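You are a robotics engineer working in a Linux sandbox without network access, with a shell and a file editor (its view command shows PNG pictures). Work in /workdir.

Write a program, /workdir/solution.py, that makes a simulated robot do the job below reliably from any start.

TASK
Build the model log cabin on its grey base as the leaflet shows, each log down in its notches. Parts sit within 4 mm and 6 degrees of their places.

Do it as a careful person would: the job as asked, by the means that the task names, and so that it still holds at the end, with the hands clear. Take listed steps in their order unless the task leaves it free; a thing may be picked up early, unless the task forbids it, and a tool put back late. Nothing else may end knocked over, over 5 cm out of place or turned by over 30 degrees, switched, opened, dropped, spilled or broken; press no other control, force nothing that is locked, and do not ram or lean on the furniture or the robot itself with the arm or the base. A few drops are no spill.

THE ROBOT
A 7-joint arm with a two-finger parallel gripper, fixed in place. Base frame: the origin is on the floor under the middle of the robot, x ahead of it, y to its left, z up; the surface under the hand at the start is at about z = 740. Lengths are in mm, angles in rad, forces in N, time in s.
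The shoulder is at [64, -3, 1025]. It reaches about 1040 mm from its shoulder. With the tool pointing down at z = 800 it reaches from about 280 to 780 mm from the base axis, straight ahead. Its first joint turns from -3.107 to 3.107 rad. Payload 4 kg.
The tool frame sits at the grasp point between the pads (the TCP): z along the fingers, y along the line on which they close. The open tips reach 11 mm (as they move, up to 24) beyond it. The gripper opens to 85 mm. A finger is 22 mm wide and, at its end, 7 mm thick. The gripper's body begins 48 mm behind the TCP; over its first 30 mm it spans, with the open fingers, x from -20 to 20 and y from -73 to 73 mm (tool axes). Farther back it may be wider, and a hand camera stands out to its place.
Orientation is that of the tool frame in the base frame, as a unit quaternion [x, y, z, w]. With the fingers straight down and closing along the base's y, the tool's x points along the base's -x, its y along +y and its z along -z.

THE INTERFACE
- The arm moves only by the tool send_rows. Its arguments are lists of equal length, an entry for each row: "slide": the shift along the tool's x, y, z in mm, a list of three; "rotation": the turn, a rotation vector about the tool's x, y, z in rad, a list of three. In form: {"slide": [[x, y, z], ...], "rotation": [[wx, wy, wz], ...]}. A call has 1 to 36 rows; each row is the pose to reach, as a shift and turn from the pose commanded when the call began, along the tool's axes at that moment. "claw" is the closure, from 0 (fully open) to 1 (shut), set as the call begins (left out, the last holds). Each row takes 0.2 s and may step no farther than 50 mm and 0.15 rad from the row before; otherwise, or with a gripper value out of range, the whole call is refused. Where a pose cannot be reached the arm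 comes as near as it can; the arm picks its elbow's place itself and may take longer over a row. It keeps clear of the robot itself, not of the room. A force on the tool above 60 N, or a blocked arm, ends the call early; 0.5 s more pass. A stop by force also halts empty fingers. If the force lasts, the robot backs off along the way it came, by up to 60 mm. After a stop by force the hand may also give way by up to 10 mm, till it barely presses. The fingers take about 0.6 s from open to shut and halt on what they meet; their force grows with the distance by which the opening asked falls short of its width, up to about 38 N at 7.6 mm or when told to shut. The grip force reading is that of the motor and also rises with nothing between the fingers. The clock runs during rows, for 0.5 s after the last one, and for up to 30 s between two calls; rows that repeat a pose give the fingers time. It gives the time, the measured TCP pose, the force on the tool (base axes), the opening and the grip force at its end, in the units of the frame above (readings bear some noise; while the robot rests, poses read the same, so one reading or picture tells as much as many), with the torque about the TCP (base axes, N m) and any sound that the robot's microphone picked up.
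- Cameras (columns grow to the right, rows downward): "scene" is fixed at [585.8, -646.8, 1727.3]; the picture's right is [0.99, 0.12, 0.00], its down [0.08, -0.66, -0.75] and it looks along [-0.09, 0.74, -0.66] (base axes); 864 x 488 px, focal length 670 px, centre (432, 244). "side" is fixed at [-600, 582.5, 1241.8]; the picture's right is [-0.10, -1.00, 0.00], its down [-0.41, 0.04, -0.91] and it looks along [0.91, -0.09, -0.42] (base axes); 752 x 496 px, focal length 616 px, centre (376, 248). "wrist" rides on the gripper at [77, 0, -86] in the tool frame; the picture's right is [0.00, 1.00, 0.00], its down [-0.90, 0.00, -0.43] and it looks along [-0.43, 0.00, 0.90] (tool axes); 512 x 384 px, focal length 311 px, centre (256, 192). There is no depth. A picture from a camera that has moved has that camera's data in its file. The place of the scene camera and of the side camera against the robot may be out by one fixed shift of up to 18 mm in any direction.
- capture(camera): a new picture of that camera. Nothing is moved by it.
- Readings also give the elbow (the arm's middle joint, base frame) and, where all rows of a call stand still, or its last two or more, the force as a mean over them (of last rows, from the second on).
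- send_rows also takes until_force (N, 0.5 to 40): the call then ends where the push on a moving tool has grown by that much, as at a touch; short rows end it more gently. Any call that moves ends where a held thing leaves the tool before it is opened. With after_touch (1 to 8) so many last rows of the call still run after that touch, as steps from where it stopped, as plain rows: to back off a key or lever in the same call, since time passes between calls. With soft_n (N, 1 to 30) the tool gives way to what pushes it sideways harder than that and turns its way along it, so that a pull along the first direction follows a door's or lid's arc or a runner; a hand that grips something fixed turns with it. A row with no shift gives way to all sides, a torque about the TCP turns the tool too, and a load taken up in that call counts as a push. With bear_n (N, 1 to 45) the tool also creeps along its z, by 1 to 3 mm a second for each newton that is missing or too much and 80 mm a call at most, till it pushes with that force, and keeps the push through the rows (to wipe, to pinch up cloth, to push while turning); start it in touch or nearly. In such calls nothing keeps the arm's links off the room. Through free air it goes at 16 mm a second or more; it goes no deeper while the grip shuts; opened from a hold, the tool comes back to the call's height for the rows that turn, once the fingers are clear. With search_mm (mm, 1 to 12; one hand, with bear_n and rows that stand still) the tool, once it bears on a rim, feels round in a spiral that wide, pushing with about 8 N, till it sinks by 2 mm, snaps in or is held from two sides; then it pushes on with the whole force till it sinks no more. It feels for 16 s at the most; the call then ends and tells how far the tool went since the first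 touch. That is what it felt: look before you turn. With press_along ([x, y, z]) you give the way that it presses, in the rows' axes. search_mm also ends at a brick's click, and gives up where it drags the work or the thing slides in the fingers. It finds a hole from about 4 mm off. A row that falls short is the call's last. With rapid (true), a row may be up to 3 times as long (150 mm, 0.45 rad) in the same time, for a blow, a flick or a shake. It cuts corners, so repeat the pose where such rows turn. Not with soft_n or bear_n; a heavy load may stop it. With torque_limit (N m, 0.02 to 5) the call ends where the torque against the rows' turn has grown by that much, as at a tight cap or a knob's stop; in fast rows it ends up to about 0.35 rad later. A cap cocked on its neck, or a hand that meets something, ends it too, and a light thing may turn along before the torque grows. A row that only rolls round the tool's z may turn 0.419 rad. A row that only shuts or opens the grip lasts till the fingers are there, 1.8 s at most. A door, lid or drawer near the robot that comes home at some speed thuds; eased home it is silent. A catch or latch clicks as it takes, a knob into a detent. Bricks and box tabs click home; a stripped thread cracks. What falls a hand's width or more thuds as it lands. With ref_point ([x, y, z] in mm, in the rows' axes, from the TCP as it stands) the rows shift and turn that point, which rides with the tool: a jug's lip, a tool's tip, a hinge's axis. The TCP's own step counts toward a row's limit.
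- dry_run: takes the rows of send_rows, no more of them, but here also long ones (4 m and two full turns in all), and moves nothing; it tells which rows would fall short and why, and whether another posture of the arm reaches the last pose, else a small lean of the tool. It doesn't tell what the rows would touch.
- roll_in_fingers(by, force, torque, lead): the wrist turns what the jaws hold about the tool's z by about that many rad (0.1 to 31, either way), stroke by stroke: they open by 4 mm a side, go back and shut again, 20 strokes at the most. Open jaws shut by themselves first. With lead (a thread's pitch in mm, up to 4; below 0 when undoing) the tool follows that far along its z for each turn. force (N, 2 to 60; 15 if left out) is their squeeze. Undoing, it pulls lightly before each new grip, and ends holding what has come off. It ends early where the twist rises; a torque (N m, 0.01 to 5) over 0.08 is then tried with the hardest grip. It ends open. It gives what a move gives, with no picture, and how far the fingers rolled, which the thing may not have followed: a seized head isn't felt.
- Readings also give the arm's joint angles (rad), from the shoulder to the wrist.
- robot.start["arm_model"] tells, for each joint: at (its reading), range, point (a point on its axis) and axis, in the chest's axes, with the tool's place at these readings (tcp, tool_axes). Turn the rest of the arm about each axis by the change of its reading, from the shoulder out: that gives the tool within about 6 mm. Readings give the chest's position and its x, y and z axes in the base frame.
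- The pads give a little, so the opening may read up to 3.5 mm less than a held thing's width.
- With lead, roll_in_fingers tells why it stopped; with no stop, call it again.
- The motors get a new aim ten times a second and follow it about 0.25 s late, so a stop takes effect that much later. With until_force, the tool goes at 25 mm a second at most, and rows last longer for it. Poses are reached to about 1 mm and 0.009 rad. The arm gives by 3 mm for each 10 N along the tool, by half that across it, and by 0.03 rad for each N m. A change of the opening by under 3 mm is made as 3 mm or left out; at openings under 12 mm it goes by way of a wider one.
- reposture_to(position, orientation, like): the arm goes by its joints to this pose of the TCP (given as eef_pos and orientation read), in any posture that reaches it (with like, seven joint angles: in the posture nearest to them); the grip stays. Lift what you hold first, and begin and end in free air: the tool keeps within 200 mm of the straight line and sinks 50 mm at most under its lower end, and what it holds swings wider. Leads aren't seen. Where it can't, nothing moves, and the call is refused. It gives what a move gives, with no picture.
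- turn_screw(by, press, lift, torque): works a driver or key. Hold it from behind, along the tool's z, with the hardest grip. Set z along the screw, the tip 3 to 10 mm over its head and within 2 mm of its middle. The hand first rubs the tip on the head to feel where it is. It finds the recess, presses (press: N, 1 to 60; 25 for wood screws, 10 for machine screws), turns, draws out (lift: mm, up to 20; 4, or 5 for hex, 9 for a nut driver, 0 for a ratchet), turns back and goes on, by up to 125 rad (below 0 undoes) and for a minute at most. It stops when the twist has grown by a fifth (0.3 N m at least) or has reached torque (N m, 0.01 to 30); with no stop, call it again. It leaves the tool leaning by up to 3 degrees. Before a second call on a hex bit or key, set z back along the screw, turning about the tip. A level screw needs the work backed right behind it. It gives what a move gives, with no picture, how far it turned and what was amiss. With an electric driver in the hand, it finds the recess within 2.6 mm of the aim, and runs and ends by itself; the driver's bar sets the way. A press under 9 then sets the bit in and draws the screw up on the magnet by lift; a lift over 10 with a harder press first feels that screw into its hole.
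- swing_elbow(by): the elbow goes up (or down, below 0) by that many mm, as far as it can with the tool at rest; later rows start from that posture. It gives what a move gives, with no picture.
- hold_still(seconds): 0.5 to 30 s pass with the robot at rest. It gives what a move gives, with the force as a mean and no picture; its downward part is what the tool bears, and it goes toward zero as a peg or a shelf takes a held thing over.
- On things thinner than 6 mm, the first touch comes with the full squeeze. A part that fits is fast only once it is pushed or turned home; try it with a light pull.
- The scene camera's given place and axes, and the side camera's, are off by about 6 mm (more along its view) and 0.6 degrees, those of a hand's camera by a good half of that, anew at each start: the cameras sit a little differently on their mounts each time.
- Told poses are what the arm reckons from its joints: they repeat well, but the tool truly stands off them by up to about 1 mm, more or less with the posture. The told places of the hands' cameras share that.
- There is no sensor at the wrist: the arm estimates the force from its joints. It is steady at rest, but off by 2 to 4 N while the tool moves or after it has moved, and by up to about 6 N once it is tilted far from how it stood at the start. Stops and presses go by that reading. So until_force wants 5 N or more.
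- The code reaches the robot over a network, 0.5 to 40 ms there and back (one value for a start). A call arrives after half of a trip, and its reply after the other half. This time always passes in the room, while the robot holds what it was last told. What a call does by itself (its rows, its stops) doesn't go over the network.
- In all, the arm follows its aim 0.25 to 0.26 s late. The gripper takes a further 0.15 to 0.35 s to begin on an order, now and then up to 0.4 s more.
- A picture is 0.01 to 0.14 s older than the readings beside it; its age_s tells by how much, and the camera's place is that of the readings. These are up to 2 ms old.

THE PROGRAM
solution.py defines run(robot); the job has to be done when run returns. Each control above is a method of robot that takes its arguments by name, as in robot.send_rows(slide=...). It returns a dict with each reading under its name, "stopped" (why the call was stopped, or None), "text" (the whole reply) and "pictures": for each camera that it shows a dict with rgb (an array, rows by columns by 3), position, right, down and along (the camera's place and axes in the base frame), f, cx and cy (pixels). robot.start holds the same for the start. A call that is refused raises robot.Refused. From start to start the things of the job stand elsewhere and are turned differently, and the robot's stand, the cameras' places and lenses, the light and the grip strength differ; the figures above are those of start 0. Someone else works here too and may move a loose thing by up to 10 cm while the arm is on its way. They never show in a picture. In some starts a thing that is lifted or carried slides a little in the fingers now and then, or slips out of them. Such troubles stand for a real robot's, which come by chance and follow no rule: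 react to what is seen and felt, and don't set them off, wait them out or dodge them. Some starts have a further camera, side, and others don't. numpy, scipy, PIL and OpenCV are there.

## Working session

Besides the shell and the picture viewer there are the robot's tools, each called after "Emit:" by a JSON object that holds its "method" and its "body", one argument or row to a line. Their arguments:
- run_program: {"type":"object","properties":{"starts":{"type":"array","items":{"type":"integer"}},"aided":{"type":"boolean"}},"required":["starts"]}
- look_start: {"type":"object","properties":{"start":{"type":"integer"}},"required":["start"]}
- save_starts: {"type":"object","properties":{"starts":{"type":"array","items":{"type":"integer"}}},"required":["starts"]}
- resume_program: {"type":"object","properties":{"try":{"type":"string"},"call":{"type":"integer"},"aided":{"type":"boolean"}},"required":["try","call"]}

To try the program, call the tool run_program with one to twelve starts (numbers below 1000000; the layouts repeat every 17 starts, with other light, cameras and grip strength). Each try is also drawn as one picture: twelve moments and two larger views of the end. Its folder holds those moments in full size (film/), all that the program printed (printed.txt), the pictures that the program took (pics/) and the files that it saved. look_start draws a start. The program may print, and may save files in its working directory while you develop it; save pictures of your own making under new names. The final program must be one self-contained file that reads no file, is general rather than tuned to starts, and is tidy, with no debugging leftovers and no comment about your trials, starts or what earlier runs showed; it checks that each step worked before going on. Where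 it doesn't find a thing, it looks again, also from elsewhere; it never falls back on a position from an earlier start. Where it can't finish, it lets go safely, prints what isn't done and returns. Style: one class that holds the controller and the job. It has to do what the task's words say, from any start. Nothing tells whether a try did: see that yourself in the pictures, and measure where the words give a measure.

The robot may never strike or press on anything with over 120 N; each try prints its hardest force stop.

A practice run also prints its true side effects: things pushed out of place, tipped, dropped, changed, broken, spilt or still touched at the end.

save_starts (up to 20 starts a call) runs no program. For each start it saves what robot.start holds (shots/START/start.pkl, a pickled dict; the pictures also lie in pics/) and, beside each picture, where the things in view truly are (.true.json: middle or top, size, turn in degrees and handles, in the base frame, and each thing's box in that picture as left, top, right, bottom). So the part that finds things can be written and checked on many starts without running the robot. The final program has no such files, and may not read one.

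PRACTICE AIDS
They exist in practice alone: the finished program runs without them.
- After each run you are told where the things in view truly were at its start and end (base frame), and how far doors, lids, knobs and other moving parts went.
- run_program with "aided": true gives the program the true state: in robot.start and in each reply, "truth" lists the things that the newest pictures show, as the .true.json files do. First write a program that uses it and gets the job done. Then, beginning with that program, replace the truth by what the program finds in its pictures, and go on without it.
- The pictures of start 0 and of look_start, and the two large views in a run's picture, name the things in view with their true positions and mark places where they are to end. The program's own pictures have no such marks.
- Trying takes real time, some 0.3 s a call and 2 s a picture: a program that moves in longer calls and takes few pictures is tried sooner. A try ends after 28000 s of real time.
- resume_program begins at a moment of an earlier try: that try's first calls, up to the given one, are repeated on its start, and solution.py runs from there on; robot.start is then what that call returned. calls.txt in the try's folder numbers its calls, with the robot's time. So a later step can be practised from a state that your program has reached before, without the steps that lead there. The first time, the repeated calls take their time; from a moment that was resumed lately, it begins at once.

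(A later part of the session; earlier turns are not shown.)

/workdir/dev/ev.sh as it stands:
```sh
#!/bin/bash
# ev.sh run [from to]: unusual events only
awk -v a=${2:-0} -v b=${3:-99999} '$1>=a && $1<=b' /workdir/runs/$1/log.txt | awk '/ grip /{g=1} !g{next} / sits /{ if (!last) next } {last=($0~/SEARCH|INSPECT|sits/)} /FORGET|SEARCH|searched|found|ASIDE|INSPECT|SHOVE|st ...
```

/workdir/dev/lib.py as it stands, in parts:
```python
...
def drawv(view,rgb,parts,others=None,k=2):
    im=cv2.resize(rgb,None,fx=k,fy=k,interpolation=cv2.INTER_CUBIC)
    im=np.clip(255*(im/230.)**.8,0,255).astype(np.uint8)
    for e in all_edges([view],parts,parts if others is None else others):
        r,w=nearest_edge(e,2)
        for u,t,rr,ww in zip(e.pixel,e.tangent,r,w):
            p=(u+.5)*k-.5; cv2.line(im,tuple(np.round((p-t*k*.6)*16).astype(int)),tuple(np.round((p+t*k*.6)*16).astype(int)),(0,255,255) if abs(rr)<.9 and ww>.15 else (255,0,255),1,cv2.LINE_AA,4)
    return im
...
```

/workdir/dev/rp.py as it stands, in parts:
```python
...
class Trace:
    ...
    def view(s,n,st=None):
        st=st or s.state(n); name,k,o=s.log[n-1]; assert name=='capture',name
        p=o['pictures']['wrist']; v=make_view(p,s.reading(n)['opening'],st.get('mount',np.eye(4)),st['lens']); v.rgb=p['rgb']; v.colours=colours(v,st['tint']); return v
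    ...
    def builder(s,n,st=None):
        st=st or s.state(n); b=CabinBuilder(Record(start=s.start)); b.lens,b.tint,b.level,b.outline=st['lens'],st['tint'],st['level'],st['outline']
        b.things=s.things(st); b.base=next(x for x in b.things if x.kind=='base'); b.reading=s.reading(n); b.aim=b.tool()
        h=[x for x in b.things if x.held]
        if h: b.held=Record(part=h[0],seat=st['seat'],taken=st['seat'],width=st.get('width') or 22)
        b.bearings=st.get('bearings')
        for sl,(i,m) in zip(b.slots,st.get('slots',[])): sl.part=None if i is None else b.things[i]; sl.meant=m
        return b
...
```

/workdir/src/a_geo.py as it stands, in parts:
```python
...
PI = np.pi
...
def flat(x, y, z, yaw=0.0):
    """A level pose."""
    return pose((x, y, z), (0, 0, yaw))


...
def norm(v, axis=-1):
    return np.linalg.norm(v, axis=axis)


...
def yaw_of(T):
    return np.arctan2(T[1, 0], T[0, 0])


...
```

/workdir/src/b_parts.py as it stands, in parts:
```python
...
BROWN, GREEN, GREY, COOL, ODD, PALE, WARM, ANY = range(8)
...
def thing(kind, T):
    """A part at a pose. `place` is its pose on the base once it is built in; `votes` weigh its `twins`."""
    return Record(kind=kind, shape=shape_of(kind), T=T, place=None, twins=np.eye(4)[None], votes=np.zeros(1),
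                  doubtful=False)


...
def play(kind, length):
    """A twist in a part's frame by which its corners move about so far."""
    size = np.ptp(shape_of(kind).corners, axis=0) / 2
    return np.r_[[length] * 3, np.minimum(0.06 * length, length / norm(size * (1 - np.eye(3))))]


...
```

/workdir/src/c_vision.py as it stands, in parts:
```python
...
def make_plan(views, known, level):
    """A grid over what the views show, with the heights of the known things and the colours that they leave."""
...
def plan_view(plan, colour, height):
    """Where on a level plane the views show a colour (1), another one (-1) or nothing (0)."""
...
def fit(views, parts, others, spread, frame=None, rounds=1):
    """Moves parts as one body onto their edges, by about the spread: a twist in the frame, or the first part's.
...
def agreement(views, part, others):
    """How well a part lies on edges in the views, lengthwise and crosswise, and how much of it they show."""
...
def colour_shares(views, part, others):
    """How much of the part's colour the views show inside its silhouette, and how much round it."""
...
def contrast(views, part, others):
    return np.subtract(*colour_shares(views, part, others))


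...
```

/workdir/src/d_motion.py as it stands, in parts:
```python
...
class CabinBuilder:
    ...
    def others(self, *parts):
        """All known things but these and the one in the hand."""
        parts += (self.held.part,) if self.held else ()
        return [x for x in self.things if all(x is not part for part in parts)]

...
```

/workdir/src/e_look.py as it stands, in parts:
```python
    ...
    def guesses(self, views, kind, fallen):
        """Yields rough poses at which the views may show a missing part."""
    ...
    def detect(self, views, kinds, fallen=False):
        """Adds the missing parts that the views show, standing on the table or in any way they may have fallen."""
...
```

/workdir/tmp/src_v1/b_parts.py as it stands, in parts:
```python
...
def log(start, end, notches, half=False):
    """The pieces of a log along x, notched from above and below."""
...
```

Emit:
{"method": "run_program", "body": {
  "starts": [102,106,110,111,113,116,117,118],
  "aided": true
}}

```text
start 102: the program ran to its end; ended at 668 s after 407 calls; force stops 0; side effects: none; picture: runs/027_start102/film.png
truly, at the start (base frame, mm): cabin base middle [448.0, 519.0, 752.0], turned -45.0 degrees; cabin door middle [336.0, 424.0, 767.0], turned -39.0 degrees; cross log middle [216.0, 511.0, 751.0], turned -135.0 degrees; cross log middle [206.0, 590.0, 751.0], turned 42.0 degrees; long log middle [454.0, 205.0, 751.0], turned 125.0 degrees; short log middle [781.0, 212.0, 751.0], turned -148.0 degrees; short log middle [566.0, 262.0, 751.0], turned -11.0 degrees; cross log middle [120.0, 590.0, 751.0], turned -140.0 degrees; cross log middle [83.0, 635.0, 751.0], turned 44.0 degrees; long log middle [494.0, 251.0, 751.0], turned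 -44.0 degrees; short log middle [548.0, 118.0, 751.0], turned -136.0 degrees; short log middle [698.0, 160.0, 751.0], turned -76.0 degrees; cross log middle [71.0, 701.0, 751.0], turned 49.0 degrees; cross log middle [32.0, 822.0, 751.0], turned -110.0 degrees; long log middle [624.0, 372.0, 751.0], turned 136.0 degrees; long log middle [725.0, 69.0, 751.0], turned -145.0 degrees
truly, at the end (base frame, mm): cabin base middle [448.0, 519.0, 752.0], turned -45.0 degrees; cabin door middle [419.0, 490.0, 781.0], turned -45.0 degrees; cross log middle [403.0, 573.0, 765.0], turned -135.0 degrees; cross log middle [502.0, 474.0, 765.0], turned 45.0 degrees; long log middle [419.0, 489.0, 820.0], turned -45.0 degrees; short log middle [461.0, 447.0, 798.0], turned -45.0 degrees; short log middle [376.0, 532.0, 776.0], turned 135.0 degrees; cross log middle [403.0, 573.0, 787.0], turned -135.0 degrees; cross log middle [502.0, 474.0, 787.0], turned 45.0 degrees; long log middle [487.0, 557.0, 798.0], turned -45.0 degrees; short log middle [461.0, 447.0, 776.0], turned -46.0 degrees; short log middle [377.0, 532.0, 798.0], turned 135.0 degrees; cross log middle [403.0, 572.0, 809.0], turned 45.0 degrees; cross log middle [502.0, 474.0, 809.0], turned -135.0 degrees; long log middle [486.0, 557.0, 776.0], turned -45.0 degrees; long log middle [487.0, 557.0, 820.0], turned 135.0 degrees
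The cabin is built.

start 106: the program ran to its end; ended at 699 s after 413 calls; force stops 0; side effects: none; picture: runs/027_start106/film.png
truly, at the start (base frame, mm): cabin base middle [724.0, 124.0, 752.0], turned 95.0 degrees; cabin door middle [551.0, 136.0, 767.0], turned -121.0 degrees; cross log middle [504.0, 276.0, 751.0], turned -3.0 degrees; cross log middle [582.0, 340.0, 751.0], turned -172.0 degrees; long log middle [451.0, -186.0, 751.0], turned -91.0 degrees; short log middle [455.0, -351.0, 751.0], turned 111.0 degrees; short log middle [566.0, -411.0, 751.0], turned -147.0 degrees; cross log middle [568.0, 417.0, 751.0], turned 22.0 degrees; cross log middle [579.0, 620.0, 751.0], turned -175.0 degrees; long log middle [526.0, -186.0, 751.0], turned -85.0 degrees; short log middle [750.0, -283.0, 751.0], turned -130.0 degrees; short log middle [558.0, -334.0, 751.0], turned 1.0 degrees; cross log middle [488.0, 495.0, 751.0], turned 2.0 degrees; cross log middle [640.0, 562.0, 751.0], turned -2.0 degrees; long log middle [600.0, -161.0, 751.0], turned -87.0 degrees; long log middle [667.0, -372.0, 751.0], turned 88.0 degrees
truly, at the end (base frame, mm): cabin base middle [724.0, 124.0, 752.0], turned 95.0 degrees; cabin door middle [766.0, 127.0, 781.0], turned -85.0 degrees; cross log middle [724.0, 54.0, 765.0], turned 5.0 degrees; cross log middle [712.0, 193.0, 765.0], turned -175.0 degrees; long log middle [670.0, 119.0, 798.0], turned 95.0 degrees; short log middle [760.0, 186.0, 776.0], turned 95.0 degrees; short log middle [771.0, 68.0, 798.0], turned -85.0 degrees; cross log middle [723.0, 53.0, 787.0], turned 5.0 degrees; cross log middle [712.0, 192.0, 809.0], turned -175.0 degrees; long log middle [670.0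, 119.0, 776.0], turned 95.0 degrees; short log middle [761.0, 186.0, 798.0], turned 95.0 degrees; short log middle [770.0, 68.0, 776.0], turned -85.0 degrees; cross log middle [712.0, 192.0, 787.0], turned 5.0 degrees; cross log middle [724.0, 53.0, 809.0], turned 5.0 degrees; long log middle [670.0, 118.0, 820.0], turned 95.0 degrees; long log middle [765.0, 126.0, 820.0], turned -85.0 degrees
The cabin is built.

start 110: the program ran to its end; ended at 1036 s after 656 calls; force stops 0; side effects: none; picture: runs/027_start110/film.png
truly, at the start (base frame, mm): cabin base middle [562.0, 102.0, 752.0], turned -97.0 degrees; cabin door middle [426.0, -9.0, 767.0], turned -100.0 degrees; cross log middle [389.0, 210.0, 751.0], turned -63.0 degrees; cross log middle [438.0, 333.0, 751.0], turned 0.0 degrees; long log middle [380.0, -111.0, 751.0], turned -90.0 degrees; short log middle [375.0, -355.0, 751.0], turned -23.0 degrees; short log middle [566.0, -316.0, 751.0], turned 115.0 degrees; cross log middle [416.0, 382.0, 751.0], turned 3.0 degrees; cross log middle [410.0, 474.0, 751.0], turned -28.0 degrees; long log middle [422.0, -150.0, 751.0], turned -90.0 degrees; short log middle [468.0, -232.0, 751.0], turned -82.0 degrees; short log middle [726.0, 5.0, 751.0], turned -104.0 degrees; cross log middle [613.0, 528.0, 751.0], turned -34.0 degrees; cross log middle [483.0, 609.0, 751.0], turned 78.0 degrees; long log middle [577.0, -140.0, 751.0], turned -93.0 degrees; long log middle [524.0, -149.0, 751.0], turned -96.0 degrees
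truly, at the end (base frame, mm): cabin base middle [562.0, 102.0, 752.0], turned -97.0 degrees; cabin door middle [521.0, 107.0, 781.0], turned -96.0 degrees; cross log middle [576.0, 171.0, 765.0], turned 173.0 degrees; cross log middle [561.0, 32.0, 765.0], turned -7.0 degrees; long log middle [349.0, -110.0, 751.0], turned -94.0 degrees; short log middle [514.0, 49.0, 798.0], turned -97.0 degrees; short log middle [528.0, 166.0, 798.0], turned 84.0 degrees; cross log middle [416.0, 382.0, 751.0], turned 3.0 degrees; cross log middle [577.0, 171.0, 787.0], turned -7.0 degrees; long log middle [382.0, -151.0, 751.0], turned -98.0 degrees; short log middle [514.0, 48.0, 776.0], turned -96.0 degrees; short log middle [528.0, 166.0, 776.0], turned 84.0 degrees; cross log middle [577.0, 171.0, 809.0], turned -6.0 degrees; cross log middle [560.0, 32.0, 787.0], turned -7.0 degrees; long log middle [616.0, 96.0, 776.0], turned 83.0 degrees; long log middle [616.0, 96.0, 798.0], turned 83.0 degrees
Not finished: no cross log is to be found. Not in place: cross log (step 6), long log (step 7), long log (step 7), gable (step 8), gable (step 8), beam (step 9), roof (step 10), chimney (step 11).

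start 111: the program ran to its end; ended at 674 s after 404 calls; force stops 0; side effects: none; picture: runs/027_start111/film.png
truly, at the start (base frame, mm): cabin base middle [514.0, 468.0, 752.0], turned -47.0 degrees; cabin door middle [356.0, 328.0, 767.0], turned -40.0 degrees; cross log middle [297.0, 476.0, 751.0], turned 48.0 degrees; cross log middle [222.0, 488.0, 751.0], turned 52.0 degrees; long log middle [511.0, 152.0, 751.0], turned -46.0 degrees; short log middle [653.0, -11.0, 751.0], turned -120.0 degrees; short log middle [769.0, -41.0, 751.0], turned 56.0 degrees; cross log middle [47.0, 738.0, 751.0], turned -147.0 degrees; cross log middle [234.0, 634.0, 751.0], turned 47.0 degrees; long log middle [565.0, 167.0, 751.0], turned -39.0 degrees; short log middle [807.0, 32.0, 751.0], turned -40.0 degrees; short log middle [882.0, 133.0, 751.0], turned 28.0 degrees; cross log middle [192.0, 664.0, 751.0], turned 46.0 degrees; cross log middle [118.0, 658.0, 751.0], turned 45.0 degrees; long log middle [603.0, 209.0, 751.0], turned -44.0 degrees; long log middle [647.0, 229.0, 751.0], turned -46.0 degrees
truly, at the end (base frame, mm): cabin base middle [514.0, 468.0, 752.0], turned -47.0 degrees; cabin door middle [483.0, 440.0, 781.0], turned 133.0 degrees; cross log middle [471.0, 524.0, 765.0], turned 43.0 degrees; cross log middle [565.0, 420.0, 765.0], turned 43.0 degrees; long log middle [553.0, 505.0, 798.0], turned -47.0 degrees; short log middle [443.0, 483.0, 776.0], turned 133.0 degrees; short log middle [523.0, 396.0, 798.0], turned -47.0 degrees; cross log middle [566.0, 421.0, 809.0], turned -137.0 degrees; cross log middle [471.0, 524.0, 787.0], turned 43.0 degrees; long log middle [553.0, 505.0, 776.0], turned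 -47.0 degrees; short log middle [443.0, 483.0, 798.0], turned 133.0 degrees; short log middle [523.0, 396.0, 776.0], turned -47.0 degrees; cross log middle [566.0, 421.0, 787.0], turned 43.0 degrees; cross log middle [471.0, 524.0, 809.0], turned 43.0 degrees; long log middle [483.0, 439.0, 820.0], turned 133.0 degrees; long log middle [553.0, 505.0, 820.0], turned 133.0 degrees
The cabin is built.

start 113: the program ran to its end; ended at 672 s after 409 calls; force stops 0; side effects: none; picture: runs/027_start113/film.png
truly, at the start (base frame, mm): cabin base middle [636.0, 86.0, 752.0], turned -83.0 degrees; cabin door middle [484.0, -55.0, 767.0], turned -101.0 degrees; cross log middle [549.0, 267.0, 751.0], turned 0.0 degrees; cross log middle [494.0, 332.0, 751.0], turned 3.0 degrees; long log middle [376.0, -193.0, 751.0], turned 88.0 degrees; short log middle [541.0, -339.0, 751.0], turned 75.0 degrees; short log middle [802.0, -207.0, 751.0], turned 50.0 degrees; cross log middle [493.0, 395.0, 751.0], turned 0.0 degrees; cross log middle [474.0, 442.0, 751.0], turned -6.0 degrees; long log middle [467.0, -204.0, 751.0], turned -83.0 degrees; short log middle [641.0, -387.0, 751.0], turned 110.0 degrees; short log middle [413.0, -394.0, 751.0], turned 104.0 degrees; cross log middle [465.0, 645.0, 751.0], turned 28.0 degrees; cross log middle [486.0, 530.0, 751.0], turned 25.0 degrees; long log middle [526.0, -150.0, 751.0], turned -90.0 degrees; long log middle [588.0, -183.0, 751.0], turned -93.0 degrees
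truly, at the end (base frame, mm): cabin base middle [636.0, 86.0, 752.0], turned -83.0 degrees; cabin door middle [594.0, 82.0, 781.0], turned -83.0 degrees; cross log middle [634.0, 156.0, 765.0], turned 6.0 degrees; cross log middle [649.0, 17.0, 765.0], turned 6.0 degrees; long log middle [690.0, 92.0, 820.0], turned -84.0 degrees; short log middle [587.0, 140.0, 776.0], turned 96.0 degrees; short log middle [601.0, 22.0, 798.0], turned -83.0 degrees; cross log middle [634.0, 156.0, 787.0], turned 6.0 degrees; cross log middle [650.0, 17.0, 787.0], turned 6.0 degrees; long log middle [595.0, 81.0, 820.0], turned 96.0 degrees; short log middle [601.0, 22.0, 776.0], turned -84.0 degrees; short log middle [588.0, 140.0, 798.0], turned 97.0 degrees; cross log middle [650.0, 17.0, 809.0], turned 7.0 degrees; cross log middle [635.0, 156.0, 809.0], turned 7.0 degrees; long log middle [690.0, 92.0, 798.0], turned 97.0 degrees; long log middle [689.0, 92.0, 776.0], turned 97.0 degrees
The cabin is built.

start 116: the program ran to its end; ended at 708 s after 418 calls; force stops 0; side effects: none; picture: runs/027_start116/film.png
truly, at the start (base frame, mm): cabin base middle [419.0, 448.0, 752.0], turned -134.0 degrees; cabin door middle [356.0, 223.0, 767.0], turned -59.0 degrees; cross log middle [186.0, 405.0, 751.0], turned 50.0 degrees; cross log middle [132.0, 447.0, 751.0], turned 55.0 degrees; long log middle [410.0, 94.0, 751.0], turned -36.0 degrees; short log middle [687.0, 153.0, 751.0], turned -139.0 degrees; short log middle [558.0, 323.0, 751.0], turned 119.0 degrees; cross log middle [95.0, 496.0, 751.0], turned 41.0 degrees; cross log middle [77.0, 559.0, 751.0], turned 45.0 degrees; long log middle [461.0, 133.0, 751.0], turned -51.0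 degrees; short log middle [576.0, 47.0, 751.0], turned 40.0 degrees; short log middle [626.0, -92.0, 751.0], turned 56.0 degrees; cross log middle [48.0, 761.0, 751.0], turned 178.0 degrees; cross log middle [-82.0, 632.0, 751.0], turned -100.0 degrees; long log middle [526.0, 193.0, 751.0], turned -54.0 degrees; long log middle [759.0, 51.0, 751.0], turned -148.0 degrees
truly, at the end (base frame, mm): cabin base middle [419.0, 448.0, 752.0], turned -134.0 degrees; cabin door middle [388.0, 477.0, 781.0], turned -134.0 degrees; cross log middle [472.0, 494.0, 765.0], turned 136.0 degrees; cross log middle [375.0, 393.0, 765.0], turned 136.0 degrees; long log middle [389.0, 477.0, 820.0], turned 46.0 degrees; short log middle [348.0, 434.0, 798.0], turned -134.0 degrees; short log middle [430.0, 519.0, 776.0], turned 46.0 degrees; cross log middle [472.0, 494.0, 787.0], turned 136.0 degrees; cross log middle [375.0, 393.0, 787.0], turned 136.0 degrees; long log middle [458.0, 410.0, 798.0], turned 46.0 degrees; short log middle [430.0, 520.0, 798.0], turned 46.0 degrees; short log middle [347.0, 434.0, 776.0], turned -134.0 degrees; cross log middle [374.0, 393.0, 809.0], turned 136.0 degrees; cross log middle [472.0, 494.0, 809.0], turned -44.0 degrees; long log middle [458.0, 410.0, 776.0], turned 46.0 degrees; long log middle [458.0, 411.0, 820.0], turned -134.0 degrees
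The cabin is built.

start 117: the program ran to its end; ended at 811 s after 499 calls; force stops 0; side effects: none; picture: runs/027_start117/film.png
truly, at the start (base frame, mm): cabin base middle [601.0, 27.0, 752.0], turned 173.0 degrees; cabin door middle [407.0, -11.0, 767.0], turned -100.0 degrees; cross log middle [406.0, 206.0, 751.0], turned -10.0 degrees; cross log middle [476.0, 283.0, 751.0], turned -2.0 degrees; long log middle [378.0, -246.0, 751.0], turned -87.0 degrees; short log middle [383.0, -421.0, 751.0], turned 54.0 degrees; short log middle [569.0, -328.0, 751.0], turned 147.0 degrees; cross log middle [396.0, 348.0, 751.0], turned -7.0 degrees; cross log middle [618.0, 453.0, 751.0], turned 2.0 degrees; long log middle [435.0, -200.0, 751.0], turned -90.0 degrees; short log middle [323.0, -220.0, 751.0], turned -89.0 degrees; short log middle [559.0, -410.0, 751.0], turned 141.0 degrees; cross log middle [487.0, 563.0, 751.0], turned -169.0 degrees; cross log middle [429.0, 482.0, 751.0], turned 165.0 degrees; long log middle [483.0, -214.0, 751.0], turned -87.0 degrees; long log middle [753.0, -332.0, 751.0], turned -6.0 degrees
truly, at the end (base frame, mm): cabin base middle [601.0, 27.0, 752.0], turned 173.0 degrees; cabin door middle [606.0, 69.0, 781.0], turned 173.0 degrees; cross log middle [669.0, 12.0, 765.0], turned 83.0 degrees; cross log middle [530.0, 29.0, 765.0], turned 83.0 degrees; long log middle [607.0, 68.0, 820.0], turned -7.0 degrees; short log middle [665.0, 61.0, 798.0], turned -7.0 degrees; short log middle [547.0, 76.0, 776.0], turned 173.0 degrees; cross log middle [669.0, 11.0, 787.0], turned 83.0 degrees; cross log middle [530.0, 29.0, 787.0], turned 83.0 degrees; long log middle [594.0, -27.0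, 798.0], turned -7.0 degrees; short log middle [664.0, 60.0, 776.0], turned -7.0 degrees; short log middle [547.0, 75.0, 798.0], turned 173.0 degrees; cross log middle [531.0, 29.0, 809.0], turned -97.0 degrees; cross log middle [670.0, 12.0, 809.0], turned -97.0 degrees; long log middle [594.0, -27.0, 776.0], turned -7.0 degrees; long log middle [595.0, -28.0, 820.0], turned -7.0 degrees
The cabin is built.

start 118: the program ran to its end; ended at 645 s after 394 calls; force stops 0; side effects: none; picture: runs/027_start118/film.png
truly, at the start (base frame, mm): cabin base middle [763.0, 76.0, 752.0], turned -95.0 degrees; cabin door middle [618.0, 93.0, 767.0], turned -72.0 degrees; cross log middle [630.0, 272.0, 751.0], turned 3.0 degrees; cross log middle [600.0, 328.0, 751.0], turned 4.0 degrees; long log middle [548.0, -185.0, 751.0], turned -97.0 degrees; short log middle [536.0, -328.0, 751.0], turned -23.0 degrees; short log middle [670.0, -142.0, 751.0], turned -101.0 degrees; cross log middle [590.0, 392.0, 751.0], turned -2.0 degrees; cross log middle [604.0, 439.0, 751.0], turned -1.0 degrees; long log middle [845.0, -210.0, 751.0], turned -121.0 degrees; short log middle [624.0, -274.0, 751.0], turned -95.0 degrees; short log middle [673.0, -303.0, 751.0], turned -86.0 degrees; cross log middle [556.0, 480.0, 751.0], turned 1.0 degrees; cross log middle [697.0, 573.0, 751.0], turned 152.0 degrees; long log middle [613.0, -125.0, 751.0], turned -85.0 degrees; long log middle [737.0, -427.0, 751.0], turned -12.0 degrees
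truly, at the end (base frame, mm): cabin base middle [763.0, 76.0, 752.0], turned -95.0 degrees; cabin door middle [721.0, 80.0, 781.0], turned 85.0 degrees; cross log middle [775.0, 145.0, 765.0], turned -5.0 degrees; cross log middle [763.0, 6.0, 765.0], turned -5.0 degrees; long log middle [817.0, 72.0, 798.0], turned -95.0 degrees; short log middle [716.0, 20.0, 798.0], turned -95.0 degrees; short log middle [727.0, 139.0, 776.0], turned 85.0 degrees; cross log middle [776.0, 145.0, 787.0], turned -5.0 degrees; cross log middle [763.0, 6.0, 787.0], turned -5.0 degrees; long log middle [817.0, 71.0, 820.0], turned -95.0 degrees; short log middle [716.0, 20.0, 776.0], turned -95.0 degrees; short log middle [727.0, 139.0, 798.0], turned 86.0 degrees; cross log middle [776.0, 145.0, 809.0], turned -5.0 degrees; cross log middle [763.0, 6.0, 809.0], turned 176.0 degrees; long log middle [817.0, 71.0, 776.0], turned -95.0 degrees; long log middle [722.0, 79.0, 820.0], turned 85.0 degrees
The cabin is built.
```

```bash
cd /workdir/dev; ./ev.sh 027_start110; echo; ./ev.sh 027_start117; for s in 102 106 111 113 116 118; do echo "== $s"; ./ev.sh 027_start$s; done
```

```text
168 FORGET short log [528.38 167.62 776.06]
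176 SEARCH 4 ['short log']
176 searched []
197 FORGET long log [577.47 -139.19 751.3 ]
206 SEARCH 4 ['long log']
206 found long log 0.42 [638. -157.61 752.04] [0.01 0.01 1. ]
206 searched []
242 FORGET cross log [422.06 -171.25 752.3 ]
251 SEARCH 4 ['cross log']
251 searched ['cross log']
307 SEARCH 27 ['cross log']
307 found cross log 0.29 [421.6 -127.86 752.49] [-0. -0.41 0.91]
307 searched []
314 stop 3: the held thing left the too err [0.11 -0.26 0.75 0.01 -0. -0.03] F [0.3, 0.5, -0.7] open
314 FORGET cross log [421.29 -126.56 785.49]
323 SEARCH 4 ['cross log']
323 FORGET long log [380.84 -110.12 750.58]
323 found long log 0.28 [383.03 -149.7 750.83] [0. 1. -0.]
323 searched ['cross log']
379 SEARCH 27 ['cross log']
379 searched ['cross log']
446 SEARCH 33 ['cross log']
446 searched ['cross log']
588 SEARCH 27 ['cross log']
588 searched ['cross log']
655 SEARCH 33 ['cross log']
655 searched ['cross log']
656 end [0.65 3.42 0.83 0.74 1.04 0.56] 739.49 1036.5 ['cross log']

309 stop 3: the held thing left the too err [0.05 0.55 -0.76 -0.18 0.1 -0.37] F [-1.0, -0.3, 0.0] op
309 FORGET gable [569.93 -172.58 786.17]
318 SEARCH 4 ['gable']
318 found gable 0.49 [569.91 -174.21 750.67] [0.01 0. 1. ]
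318 searched []
318 INSPECT
387 stop 7: the held thing left the too err [77.86 -212.04 53.69 0.05 0.07 -1.4 ] F [-0.4, -0.5, 1.0
387 FORGET roof [707.68 221.23 824.96]
396 SEARCH 4 ['roof']
396 found roof 0.61 [711.57 258.79 740.92] [-0. -0. 1.]
396 searched []
396 INSPECT
434 stop 6: the force on the tool chang err [-0.59 -0.26 -9.34 -0.04 0.29 -0.05] F [-0.6, -0.5, 0.4]
439 stop 6: the force on the tool chang err [-0.18 -0.53 -9. 0.07 0.28 -0.04] F [-2.6, 0.0, 1.5] ope
440 down 1.1 0.0 9.03 9.07 9.15
444 stop 6: the force on the tool chang err [-0.27 0.17 -9.28 0.28 -0.17 0.05] F [-1.3, -0.2, 1.8] o
445 down -1.1 0.0 9.15 9.19 9.27
449 stop 6: the force on the tool chang err [-0.06 -0.08 -9.27 -0.2 0.2 -0.01] F [-1.5, -1.2, 0.8] o
450 down 0.0 1.2 9.36 9.2 9.3
454 stop 6: the force on the tool chang err [-0.49 -0.29 -9.51 -0.21 0.05 -0.04] F [-1.2, -0.4, 1.7]
455 down 0.0 -1.2 9.4 9.18 9.27
459 stop 6: the force on the tool chang err [0.05 -0.58 -9.29 -0.2 0.13 -0.06] F [-2.1, 0.1, 2.2] op
460 down 1.1 1.2 9.43 9.25 9.34
464 stop 6: the force on the tool chang err [-0.06 -0.08 -9.06 0.11 0.31 0.05] F [-2.1, 1.1, 1.5] op
465 down 1.1 -1.2 9.09 9.08 9.16
469 stop 6: the force on the tool chang err [-1.25 0.17 -9.01 0.08 0.3 0.07] F [-1.2, -0.2, 1.9] ope
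470 down -1.1 1.2 9.18 9.18 9.25
474 stop 6: the force on the tool chang err [-0.94 0.42 -9.15 0.09 0.31 0.05] F [-0.6, 0.7, 1.7] ope
475 down -1.1 -1.2 9.37 9.36 9.44
479 stop 6: the force on the tool chang err [-0.16 0.84 -9.04 0.1 0.65 0.04] F [-0.9, -0.9, 0.4] ope
480 down 2.2 0.0 8.99 8.97 9.13
484 stop 6: the force on the tool chang err [0.4 -0.33 -9.08 -0.17 -0.03 -0.04] F [-1.5, -0.3, 1.7] 
485 down -2.2 0.0 9.29 9.28 9.31
489 stop 6: the force on the tool chang err [-0.48 0.25 -8.78 -0.04 0.31 0.04] F [-0.5, 0.5, -0.3] o
490 down 2.2 1.2 9.11 9.11 9.19
495 down 2.2 -1.2 -0.89 -0.89 -0.84
499 end [1.76 2.83 -5.67 1.73 3.5 5.8 ] 739.16 811.3 []
== 102
281 FORGET long log [418.71 490.17 818.83]
289 SEARCH 4 ['long log']
289 searched []
359 grip roof False None None None
359 SHOVE
364 FORGET roof [322.31 773.65 739.36]
372 SEARCH 4 ['roof']
372 found roof 0.6 [325.42 778.1 740.14] [-0. 0. 1.]
372 searched []
407 end [2.69 3.26 3.48 -0.66 3.63 1.58] 738.92 668.2 []
== 106
65 FORGET cross log [504.5 275.96 750.57]
74 SEARCH 4 ['cross log']
74 found cross log 0.58 [509.33 202.54 751.6 ] [-0. 0.01 1. ]
74 searched []
369 FORGET beam [717.52 123.52 873.28]
377 SEARCH 4 ['beam']
377 searched []
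413 end [-2.15 1.01 -3.66 1.28 -0.74 -0.38] 739.2 699.0 []
== 111
255 stop 3: the held thing left the too err [0. 0.04 0.64 -0.12 -0.08 0.19] F [1.5, -1.3, -0.7] open
255 FORGET cross log [48.07 739.3 784.63]
264 SEARCH 4 ['cross log']
264 found cross log 0.61 [47.63 740.31 750.83] [0.01 -0.01 1. ]
264 searched []
404 end [0.26 -5.04 5.8 -9.92 -5.08 0.01] 739.17 674.0 []
== 113
119 stop 3: the held thing left the too err [-0.09 0.75 -0.86 0.09 -0.05 -0.2 ] F [1.0, -1.2, -1.3] 
119 FORGET short log [640.71 -388.01 785.11]
128 SEARCH 4 ['short log']
128 found short log 0.6 [642.79 -389.79 750.48] [-0.01 -0. 1. ]
128 searched []
409 end [-2.93 -2.1 1.46 -0.06 -0.27 -7.01] 738.71 671.7 []
== 116
165 down 1.1 0.0 0.97 1.47 2.38
331 stop 13: the held thing left the to err [-170.73 42.81 40.09 -0.54 -0.32 49.58] F [1.8, 0.7, 0.3
331 FORGET gable [525.75 304.37 821.13]
340 SEARCH 4 ['gable']
340 found gable 0.6 [560.6 276.44 751.41] [-0.01 -0. 1. ]
340 searched []
340 INSPECT
418 end [-0.58 3.17 -3.27 -0.04 -1.48 -0. ] 739.59 708.0 []
== 118
159 FORGET cross log [603.88 439.79 750.27]
168 SEARCH 4 ['cross log']
168 found cross log 0.59 [575.36 357.46 750.35] [0.01 -0.01 1. ]
168 searched []
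394 end [5.3 -3.27 -8.59 -4.92 -1.64 2.27] 739.2 645.0 []
```

```bash
cd /workdir/dev; grep -E 'tried|found' ../runs/027_start110/log.txt | head -34 | cut -c1-130; awk '$1>=236 && $1<=325' ../runs/027_start110/log.txt | grep -v elbow | cut -c1-150
```

```text
34 39s tried base 0.28 0.15 0.06 0.06 0.03 0.02 0.02 0.02
34 39s found base 0.28 [571.18 104.47 740.22] [-0. -0.  1.]
34 55s tried leaflet 0.1 0.02 0.01 0.01 0.01 0.0 0.0 0.0
34 55s found leaflet 0.1 [803.99  84.31 740.01] [0. 0. 1.]
34 71s tried roof 0.52 0.06 0.05 0.04 0.02 0.02 0.01 0.02
34 71s found roof 0.52 [630.26 358.16 740.59] [-0. -0.  1.]
44 112s tried leaflet 0.12 0.02 0.01 0.01 0.01 0.0 0.0 0.0
44 112s found leaflet 0.12 [801.05  81.01 739.51] [0. 0. 1.]
44 130s tried roof 0.52 0.04 0.03 0.03 0.04 0.02 0.01 0.02
44 130s found roof 0.52 [628.23 355.85 740.37] [ 0. -0.  1.]
44 147s tried gable 0.55 0.49 0.23 0.21
44 147s found gable 0.55 [ 577.92 -444.2   750.95] [ 0. -0.  1.]
44 147s found gable 0.49 [ 725.8  -129.53  751.08] [-0. -0.  1.]
44 162s tried long log 0.45 0.44 0.36 0.26 0.24 0.19 0.19 0.18
44 162s found long log 0.45 [ 380.84 -110.35  750.52] [0. 0. 1.]
44 162s found long log 0.44 [ 577.8  -138.42  750.73] [-0. -0.  1.]
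44 162s found long log 0.36 [ 524.95 -147.27  750.56] [0. 0. 1.]
44 162s found long log 0.26 [413.51 383.48 750.58] [-0. -0.  1.]
44 176s tried cross log 0.51 0.48 0.5 0.48 0.48 0.28 0.24 0.19
44 176s found cross log 0.51 [437.76 334.28 750.38] [0. 0. 1.]
44 176s found cross log 0.48 [389.66 210.85 750.71] [-0. -0.  1.]
44 176s found cross log 0.5 [613.39 530.01 750.41] [-0.  0.  1.]
44 176s found cross log 0.48 [482.56 610.33 750.92] [ 0. -0.  1.]
44 176s found cross log 0.48 [409.79 474.81 750.71] [ 0. -0.  1.]
44 186s tried short log 0.52 0.51 0.49 0.48 0.47 0.48 0.46 0.46
44 187s found short log 0.52 [ 567.04 -314.35  750.71] [-0.  0.  1.]
44 187s found short log 0.51 [726.49   6.69 750.77] [ 0. -0.  1.]
44 188s found short log 0.49 [ 375.07 -353.57  750.61] [ 0. -0.  1.]
44 188s found short log 0.47 [ 469.33 -230.68  750.49] [ 0. -0.  1.]
44 201s tried beam 0.17 0.11 0.02 0.04 0.02 0.02 0.01 0.01
44 201s found beam 0.17 [ 327.98 -130.76  745.43] [-0. -0.  1.]
44 210s tried door 0.21 0.21 0.2 0.05 0.06 0.04 0.04 0.03
44 210s found door 0.21 [425.69  -7.79 766.56] [0. 0. 1.]
44 216s tried chimney 0.31 0.29 0.15 0.08 0.08 0.05 0.03 0.06
237 468s  held 0.5 [-0.34  0.05  0.86  0.17  1.17  0.01]
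237 468s  down 0.0 0.0 1.64 1.69 2.73
240 470s  cabin [0.09 0.34 0.21 0.01 0.01 0.08] 0.44 631
240 470s sits cross log 0.56 [-0.64 -0.01  0.49  0.37 -0.15  0.01] 0.76
240 471s grip cross log True 0.62 0.0 32
242 473s FORGET cross log [ 422.06 -171.25  752.3 ]
251 480s SEARCH 4 ['cross log']
251 491s tried cross log 0.29 0.29 0.29 0.29 0.27 0.27 0.27 0.26
251 491s searched ['cross log']
307 525s SEARCH 27 ['cross log']
307 535s  cabin [ 0.01  0.    0.8  -0.09  0.03 -0.04] 0.48 9073
307 536s sits cross log 0.58 [  0.75   0.35 -21.04   0.75  -0.16  -0.27] 21.39
307 568s tried cross log 0.31 0.31 0.29 0.29 0.32 0.31 0.3 0.31
307 569s found cross log 0.29 [ 421.6  -127.86  752.49] [-0.   -0.41  0.91]
307 569s searched []
307 582s grip cross log True 0.77 0.0 34
313 596s    send None err [ 0.31  0.27 -1.49  0.01 -0.   -0.03] F [1.0, 0.0, 2.3] open 22.3
314 596s    send stopped in row 3: the held thing left the too err [ 0.11 -0.26  0.75  0.01 -0.   -0.03] F [0.3, 0.5, -0.7] open 0.0
314 596s FORGET cross log [ 421.29 -126.56  785.49]
323 604s SEARCH 4 ['cross log']
323 604s  confirm long log False [ 380.84 -110.12  750.58] [ 0. -0.  0. -0. -0.  0.] 0.0
323 604s FORGET long log [ 380.84 -110.12  750.58]
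323 605s  cabin [-0.16  0.22  0.4  -0.02  0.01 -0.04] 0.4 1503
323 605s sits cross log 0.31 [ 1.3  -2.71 -5.66 -8.31  0.02 -0.17] 7.34
323 614s tried long log 0.28 0.28 0.28 0.28 0.18 0.22 0.18 0.22
323 614s found long log 0.28 [ 383.03 -149.7   750.83] [ 0.  1. -0.]
323 625s tried cross log 0.12 0.1 0.1 0.08 0.1 0.08 0.08 0.06
323 625s searched ['cross log']
```

```bash
cd /workdir/dev; python - <<'E'
from rp import *
t=Trace('027_start110'); st=[s for s in t.states if s['tag']=='grip'][0]; n=st['n']
b=t.builder(n,st); views=[t.view(i,st) for i in range(2,n+1) if t.log[i-1][0]=='capture' and 'wrist' in t.log[i-1][2]['pictures']]
b.things=[x for x in b.things if x.kind in('base','leaflet','roof','gable')]
p=thing('long log',flat(422,-150,750.6,-PI/2)); near=sorted(views,key=lambda v:norm(v.eye[:2,3]-p.T[:2,3]))[:6]
fit(near,[p],b.others(),play('long log',2)*(1,1,.1,0,0,1)); print(p.T[:3,3],agreement(near,p,b.others()),colour_shares(near,p,b.others()))
for T in b.guesses(views,'long log',False):
    q=thing('long log',T); nr=sorted(views,key=lambda v:norm(v.eye[:2,3]-T[:2,3]))[:6]; fit(nr,[q],b.others(),play('long log',4)*np.array([3,3,.5,0,0,4])/4); print(T[:2,3].round(),round(yaw_of(T),2),q.T[:2,3].round(),round(agreement(nr,q,b.others())[0],2),round(contrast(nr,q,b.others()),2))
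ims=[drawv(v,v.rgb,[p],[p],1.2) for v in near[:4]]
cv2.imwrite('/workdir/tmp/o.png',np.vstack([np.hstack(ims[i:i+2]) for i in (0,2)])[...,::-1])
E
```

```text
[ 422.39 -148.83  750.59] (np.float64(0.5227400595300952), np.float64(1206.869728230405)) [0.98 0.08]
[413. 474.] 2.63 [410. 475.] 0.28 0.76
[617. 526.] 2.57 [619. 526.] 0.26 0.77
[393. 210.] 2.04 [390. 211.] 0.28 0.74
[ 577. -138.] 1.5 [ 578. -138.] 0.54 0.85
[437. 386.] 0.06 [439. 385.] 0.4 0.75
[437. 334.] 0.0 [438. 334.] 0.3 0.78
[485. 614.] 1.38 [484. 614.] 0.28 0.72
[ 525. -146.] 1.5 [ 525. -147.] 0.54 0.76
[ 425. -150.] 1.56 [ 422. -149.] 0.53 0.89
[ 381. -110.] 1.56 [ 381. -110.] 0.54 0.87
[ 549. -282.] 2.09 [ 552. -282.] 0.15 0.47
[ 457. -206.] 2.69 [ 452. -204.] 0.13 0.21
[721. -26.] 1.38 [719. -26.] 0.11 0.45
[ 405. -138.] 1.2 [ 404. -143.] 0.14 0.23
[ 409. -366.] 2.75 [ 408. -367.] 0.14 0.37
[ 477. -198.] 0.6 [ 477. -201.] 0.07 0.13
```

View /workdir/tmp/o.png

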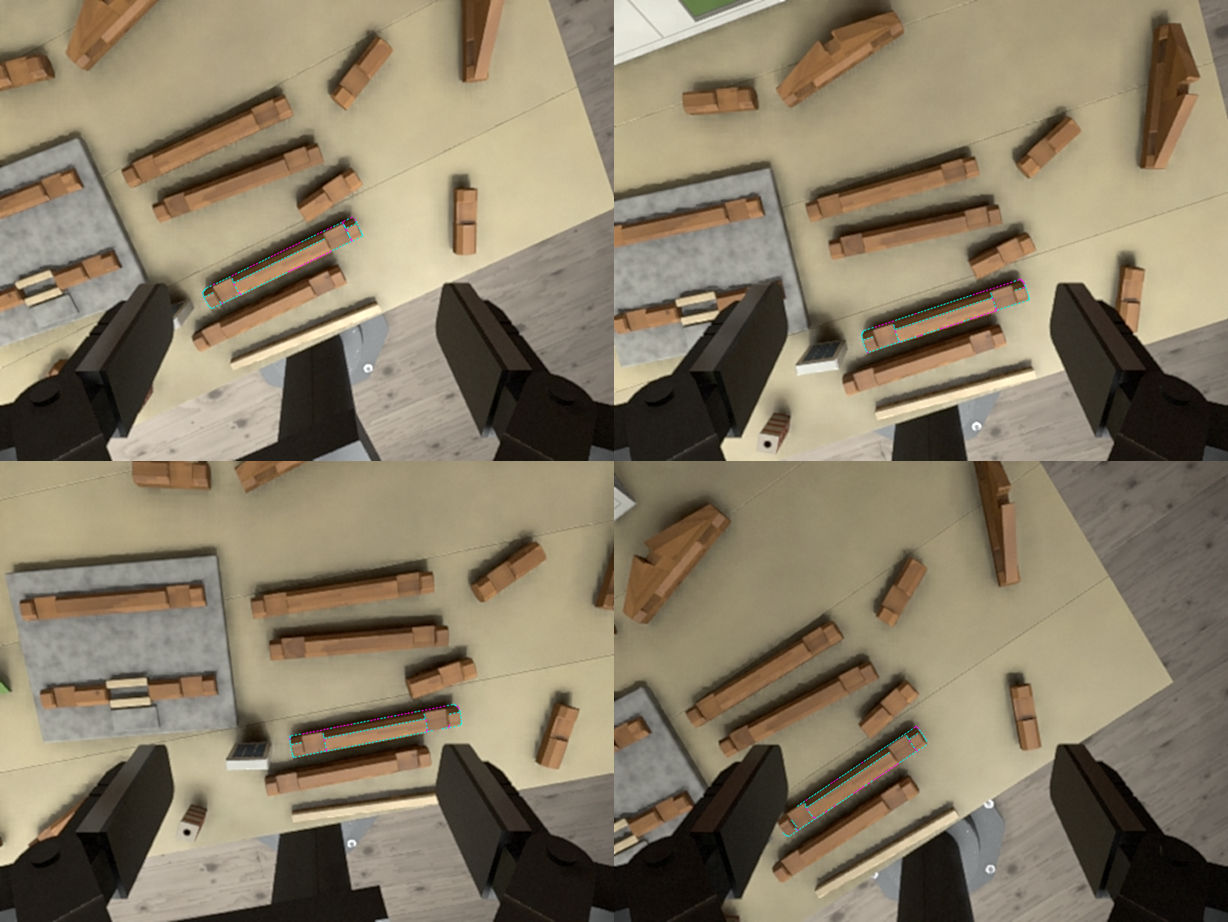

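```bash
cd /workdir/dev; python - <<'E'
from rp import *
t=Trace('027_start110'); 
st=[s for s in t.states if s['tag']=='tried' and s['n']==44][3]; n=44
b=t.builder(n,st); views=[t.view(i,st) for i in range(2,n+1) if t.log[i-1][0]=='capture' and 'wrist' in t.log[i-1][2]['pictures']]
print(len(views),[x.kind for x in b.things],[t.log[i-1][0][:3] for i in range(1,8)])
b.note=lambda *a: print(*[x.kind if hasattr(x,'kind') else (round(float(x),2) if isinstance(x,float) else x) for x in a])
b.detect(views,['long log'])
E
grep -n "Python\|python" ../runs/027_start110/printed.txt | head -3
```

```text
21 ['base', 'leaflet', 'roof', 'gable', 'gable'] ['cap', 'sen', 'sen', 'cap', 'sen', 'cap', 'sen']
tried long log 0.45 0.44 0.36 0.26 0.24 0.19 0.19 0.18
found long log 0.45 [ 380.84 -110.35  750.52] [0. 0. 1.]
found long log 0.44 [ 577.8  -138.42  750.73] [-0. -0.  1.]
found long log 0.36 [ 524.95 -147.27  750.56] [0. 0. 1.]
found long log 0.26 [413.51 383.48 750.58] [-0. -0.  1.]
```

```bash
cd /workdir/dev; python - <<'E'
from rp import *
t=Trace('027_start110'); 
st=[s for s in t.states if s['tag']=='tried' and s['n']==44][3]; n=44
b=t.builder(n,st); views=[t.view(i,st) for i in range(2,n+1) if t.log[i-1][0]=='capture' and 'wrist' in t.log[i-1][2]['pictures']]
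p=thing('long log',flat(422,-150,750.6,-PI/2)); near=sorted(views,key=lambda v:norm(v.eye[:2,3]-p.T[:2,3]))[:6]
fit(near,[p],b.others(),play('long log',2)*(1,1,.1,0,0,1)); print(p.T[:3,3],agreement(near,p,b.others()),colour_shares(near,p,b.others()))
for T in b.guesses(views,'long log',False):
    q=thing('long log',T); nr=sorted(views,key=lambda v:norm(v.eye[:2,3]-T[:2,3]))[:6]; fit(nr,[q],b.others(),play('long log',4)*np.array([3,3,.5,0,0,4])/4); print(T[:2,3].round(),round(yaw_of(T),2),q.T[:2,3].round(),round(agreement(nr,q,b.others())[0],2),round(contrast(nr,q,b.others()),2))
plan=make_plan(views,b.others(),b.level)
m=plan_view(plan,BROWN,16); x0,y0=((np.array([300,-480])-plan.corner)/2).astype(int)
a=np.uint8(127+127*m[y0:y0+600,x0:x0+240].clip(-1,1)); a=cv2.resize(a.T,None,fx=2,fy=2)
cv2.imwrite('/workdir/tmp/o.png',a)
E
```

```text
[ 421.88 -149.11  750.61] (np.float64(0.5180473139109606), np.float64(730.5361893787134)) [0.97 0.19]
[615. 527.] 2.57 [615. 529.] 0.24 0.76
[411. 475.] 2.69 [407. 476.] 0.31 0.77
[ 579. -137.] 1.5 [ 578. -138.] 0.52 0.83
[391. 215.] 2.04 [389. 212.] 0.25 0.67
[419. 383.] 0.06 [414. 383.] 0.32 0.82
[439. 335.] 0.0 [441. 334.] 0.24 0.79
[483. 607.] 1.38 [482. 609.] 0.26 0.73
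[ 431. -149.] 1.5 [ 434. -149.] 0.28 0.33
[ 527. -145.] 1.5 [ 525. -147.] 0.54 0.67
[ 383. -109.] 1.56 [ 381. -110.] 0.52 0.88
[ 551. -285.] 2.09 [ 555. -289.] 0.14 0.45
[719. -25.] 1.38 [719. -25.] 0.14 0.51
[ 411. -121.] 1.2 [ 414. -118.] 0.16 0.26
[ 439. -213.] 2.81 [ 442. -213.] 0.13 0.21
[ 367. -349.] 2.75 [ 366. -350.] 0.18 0.42
[ 467. -197.] 1.68 [ 463. -197.] 0.16 0.24
```

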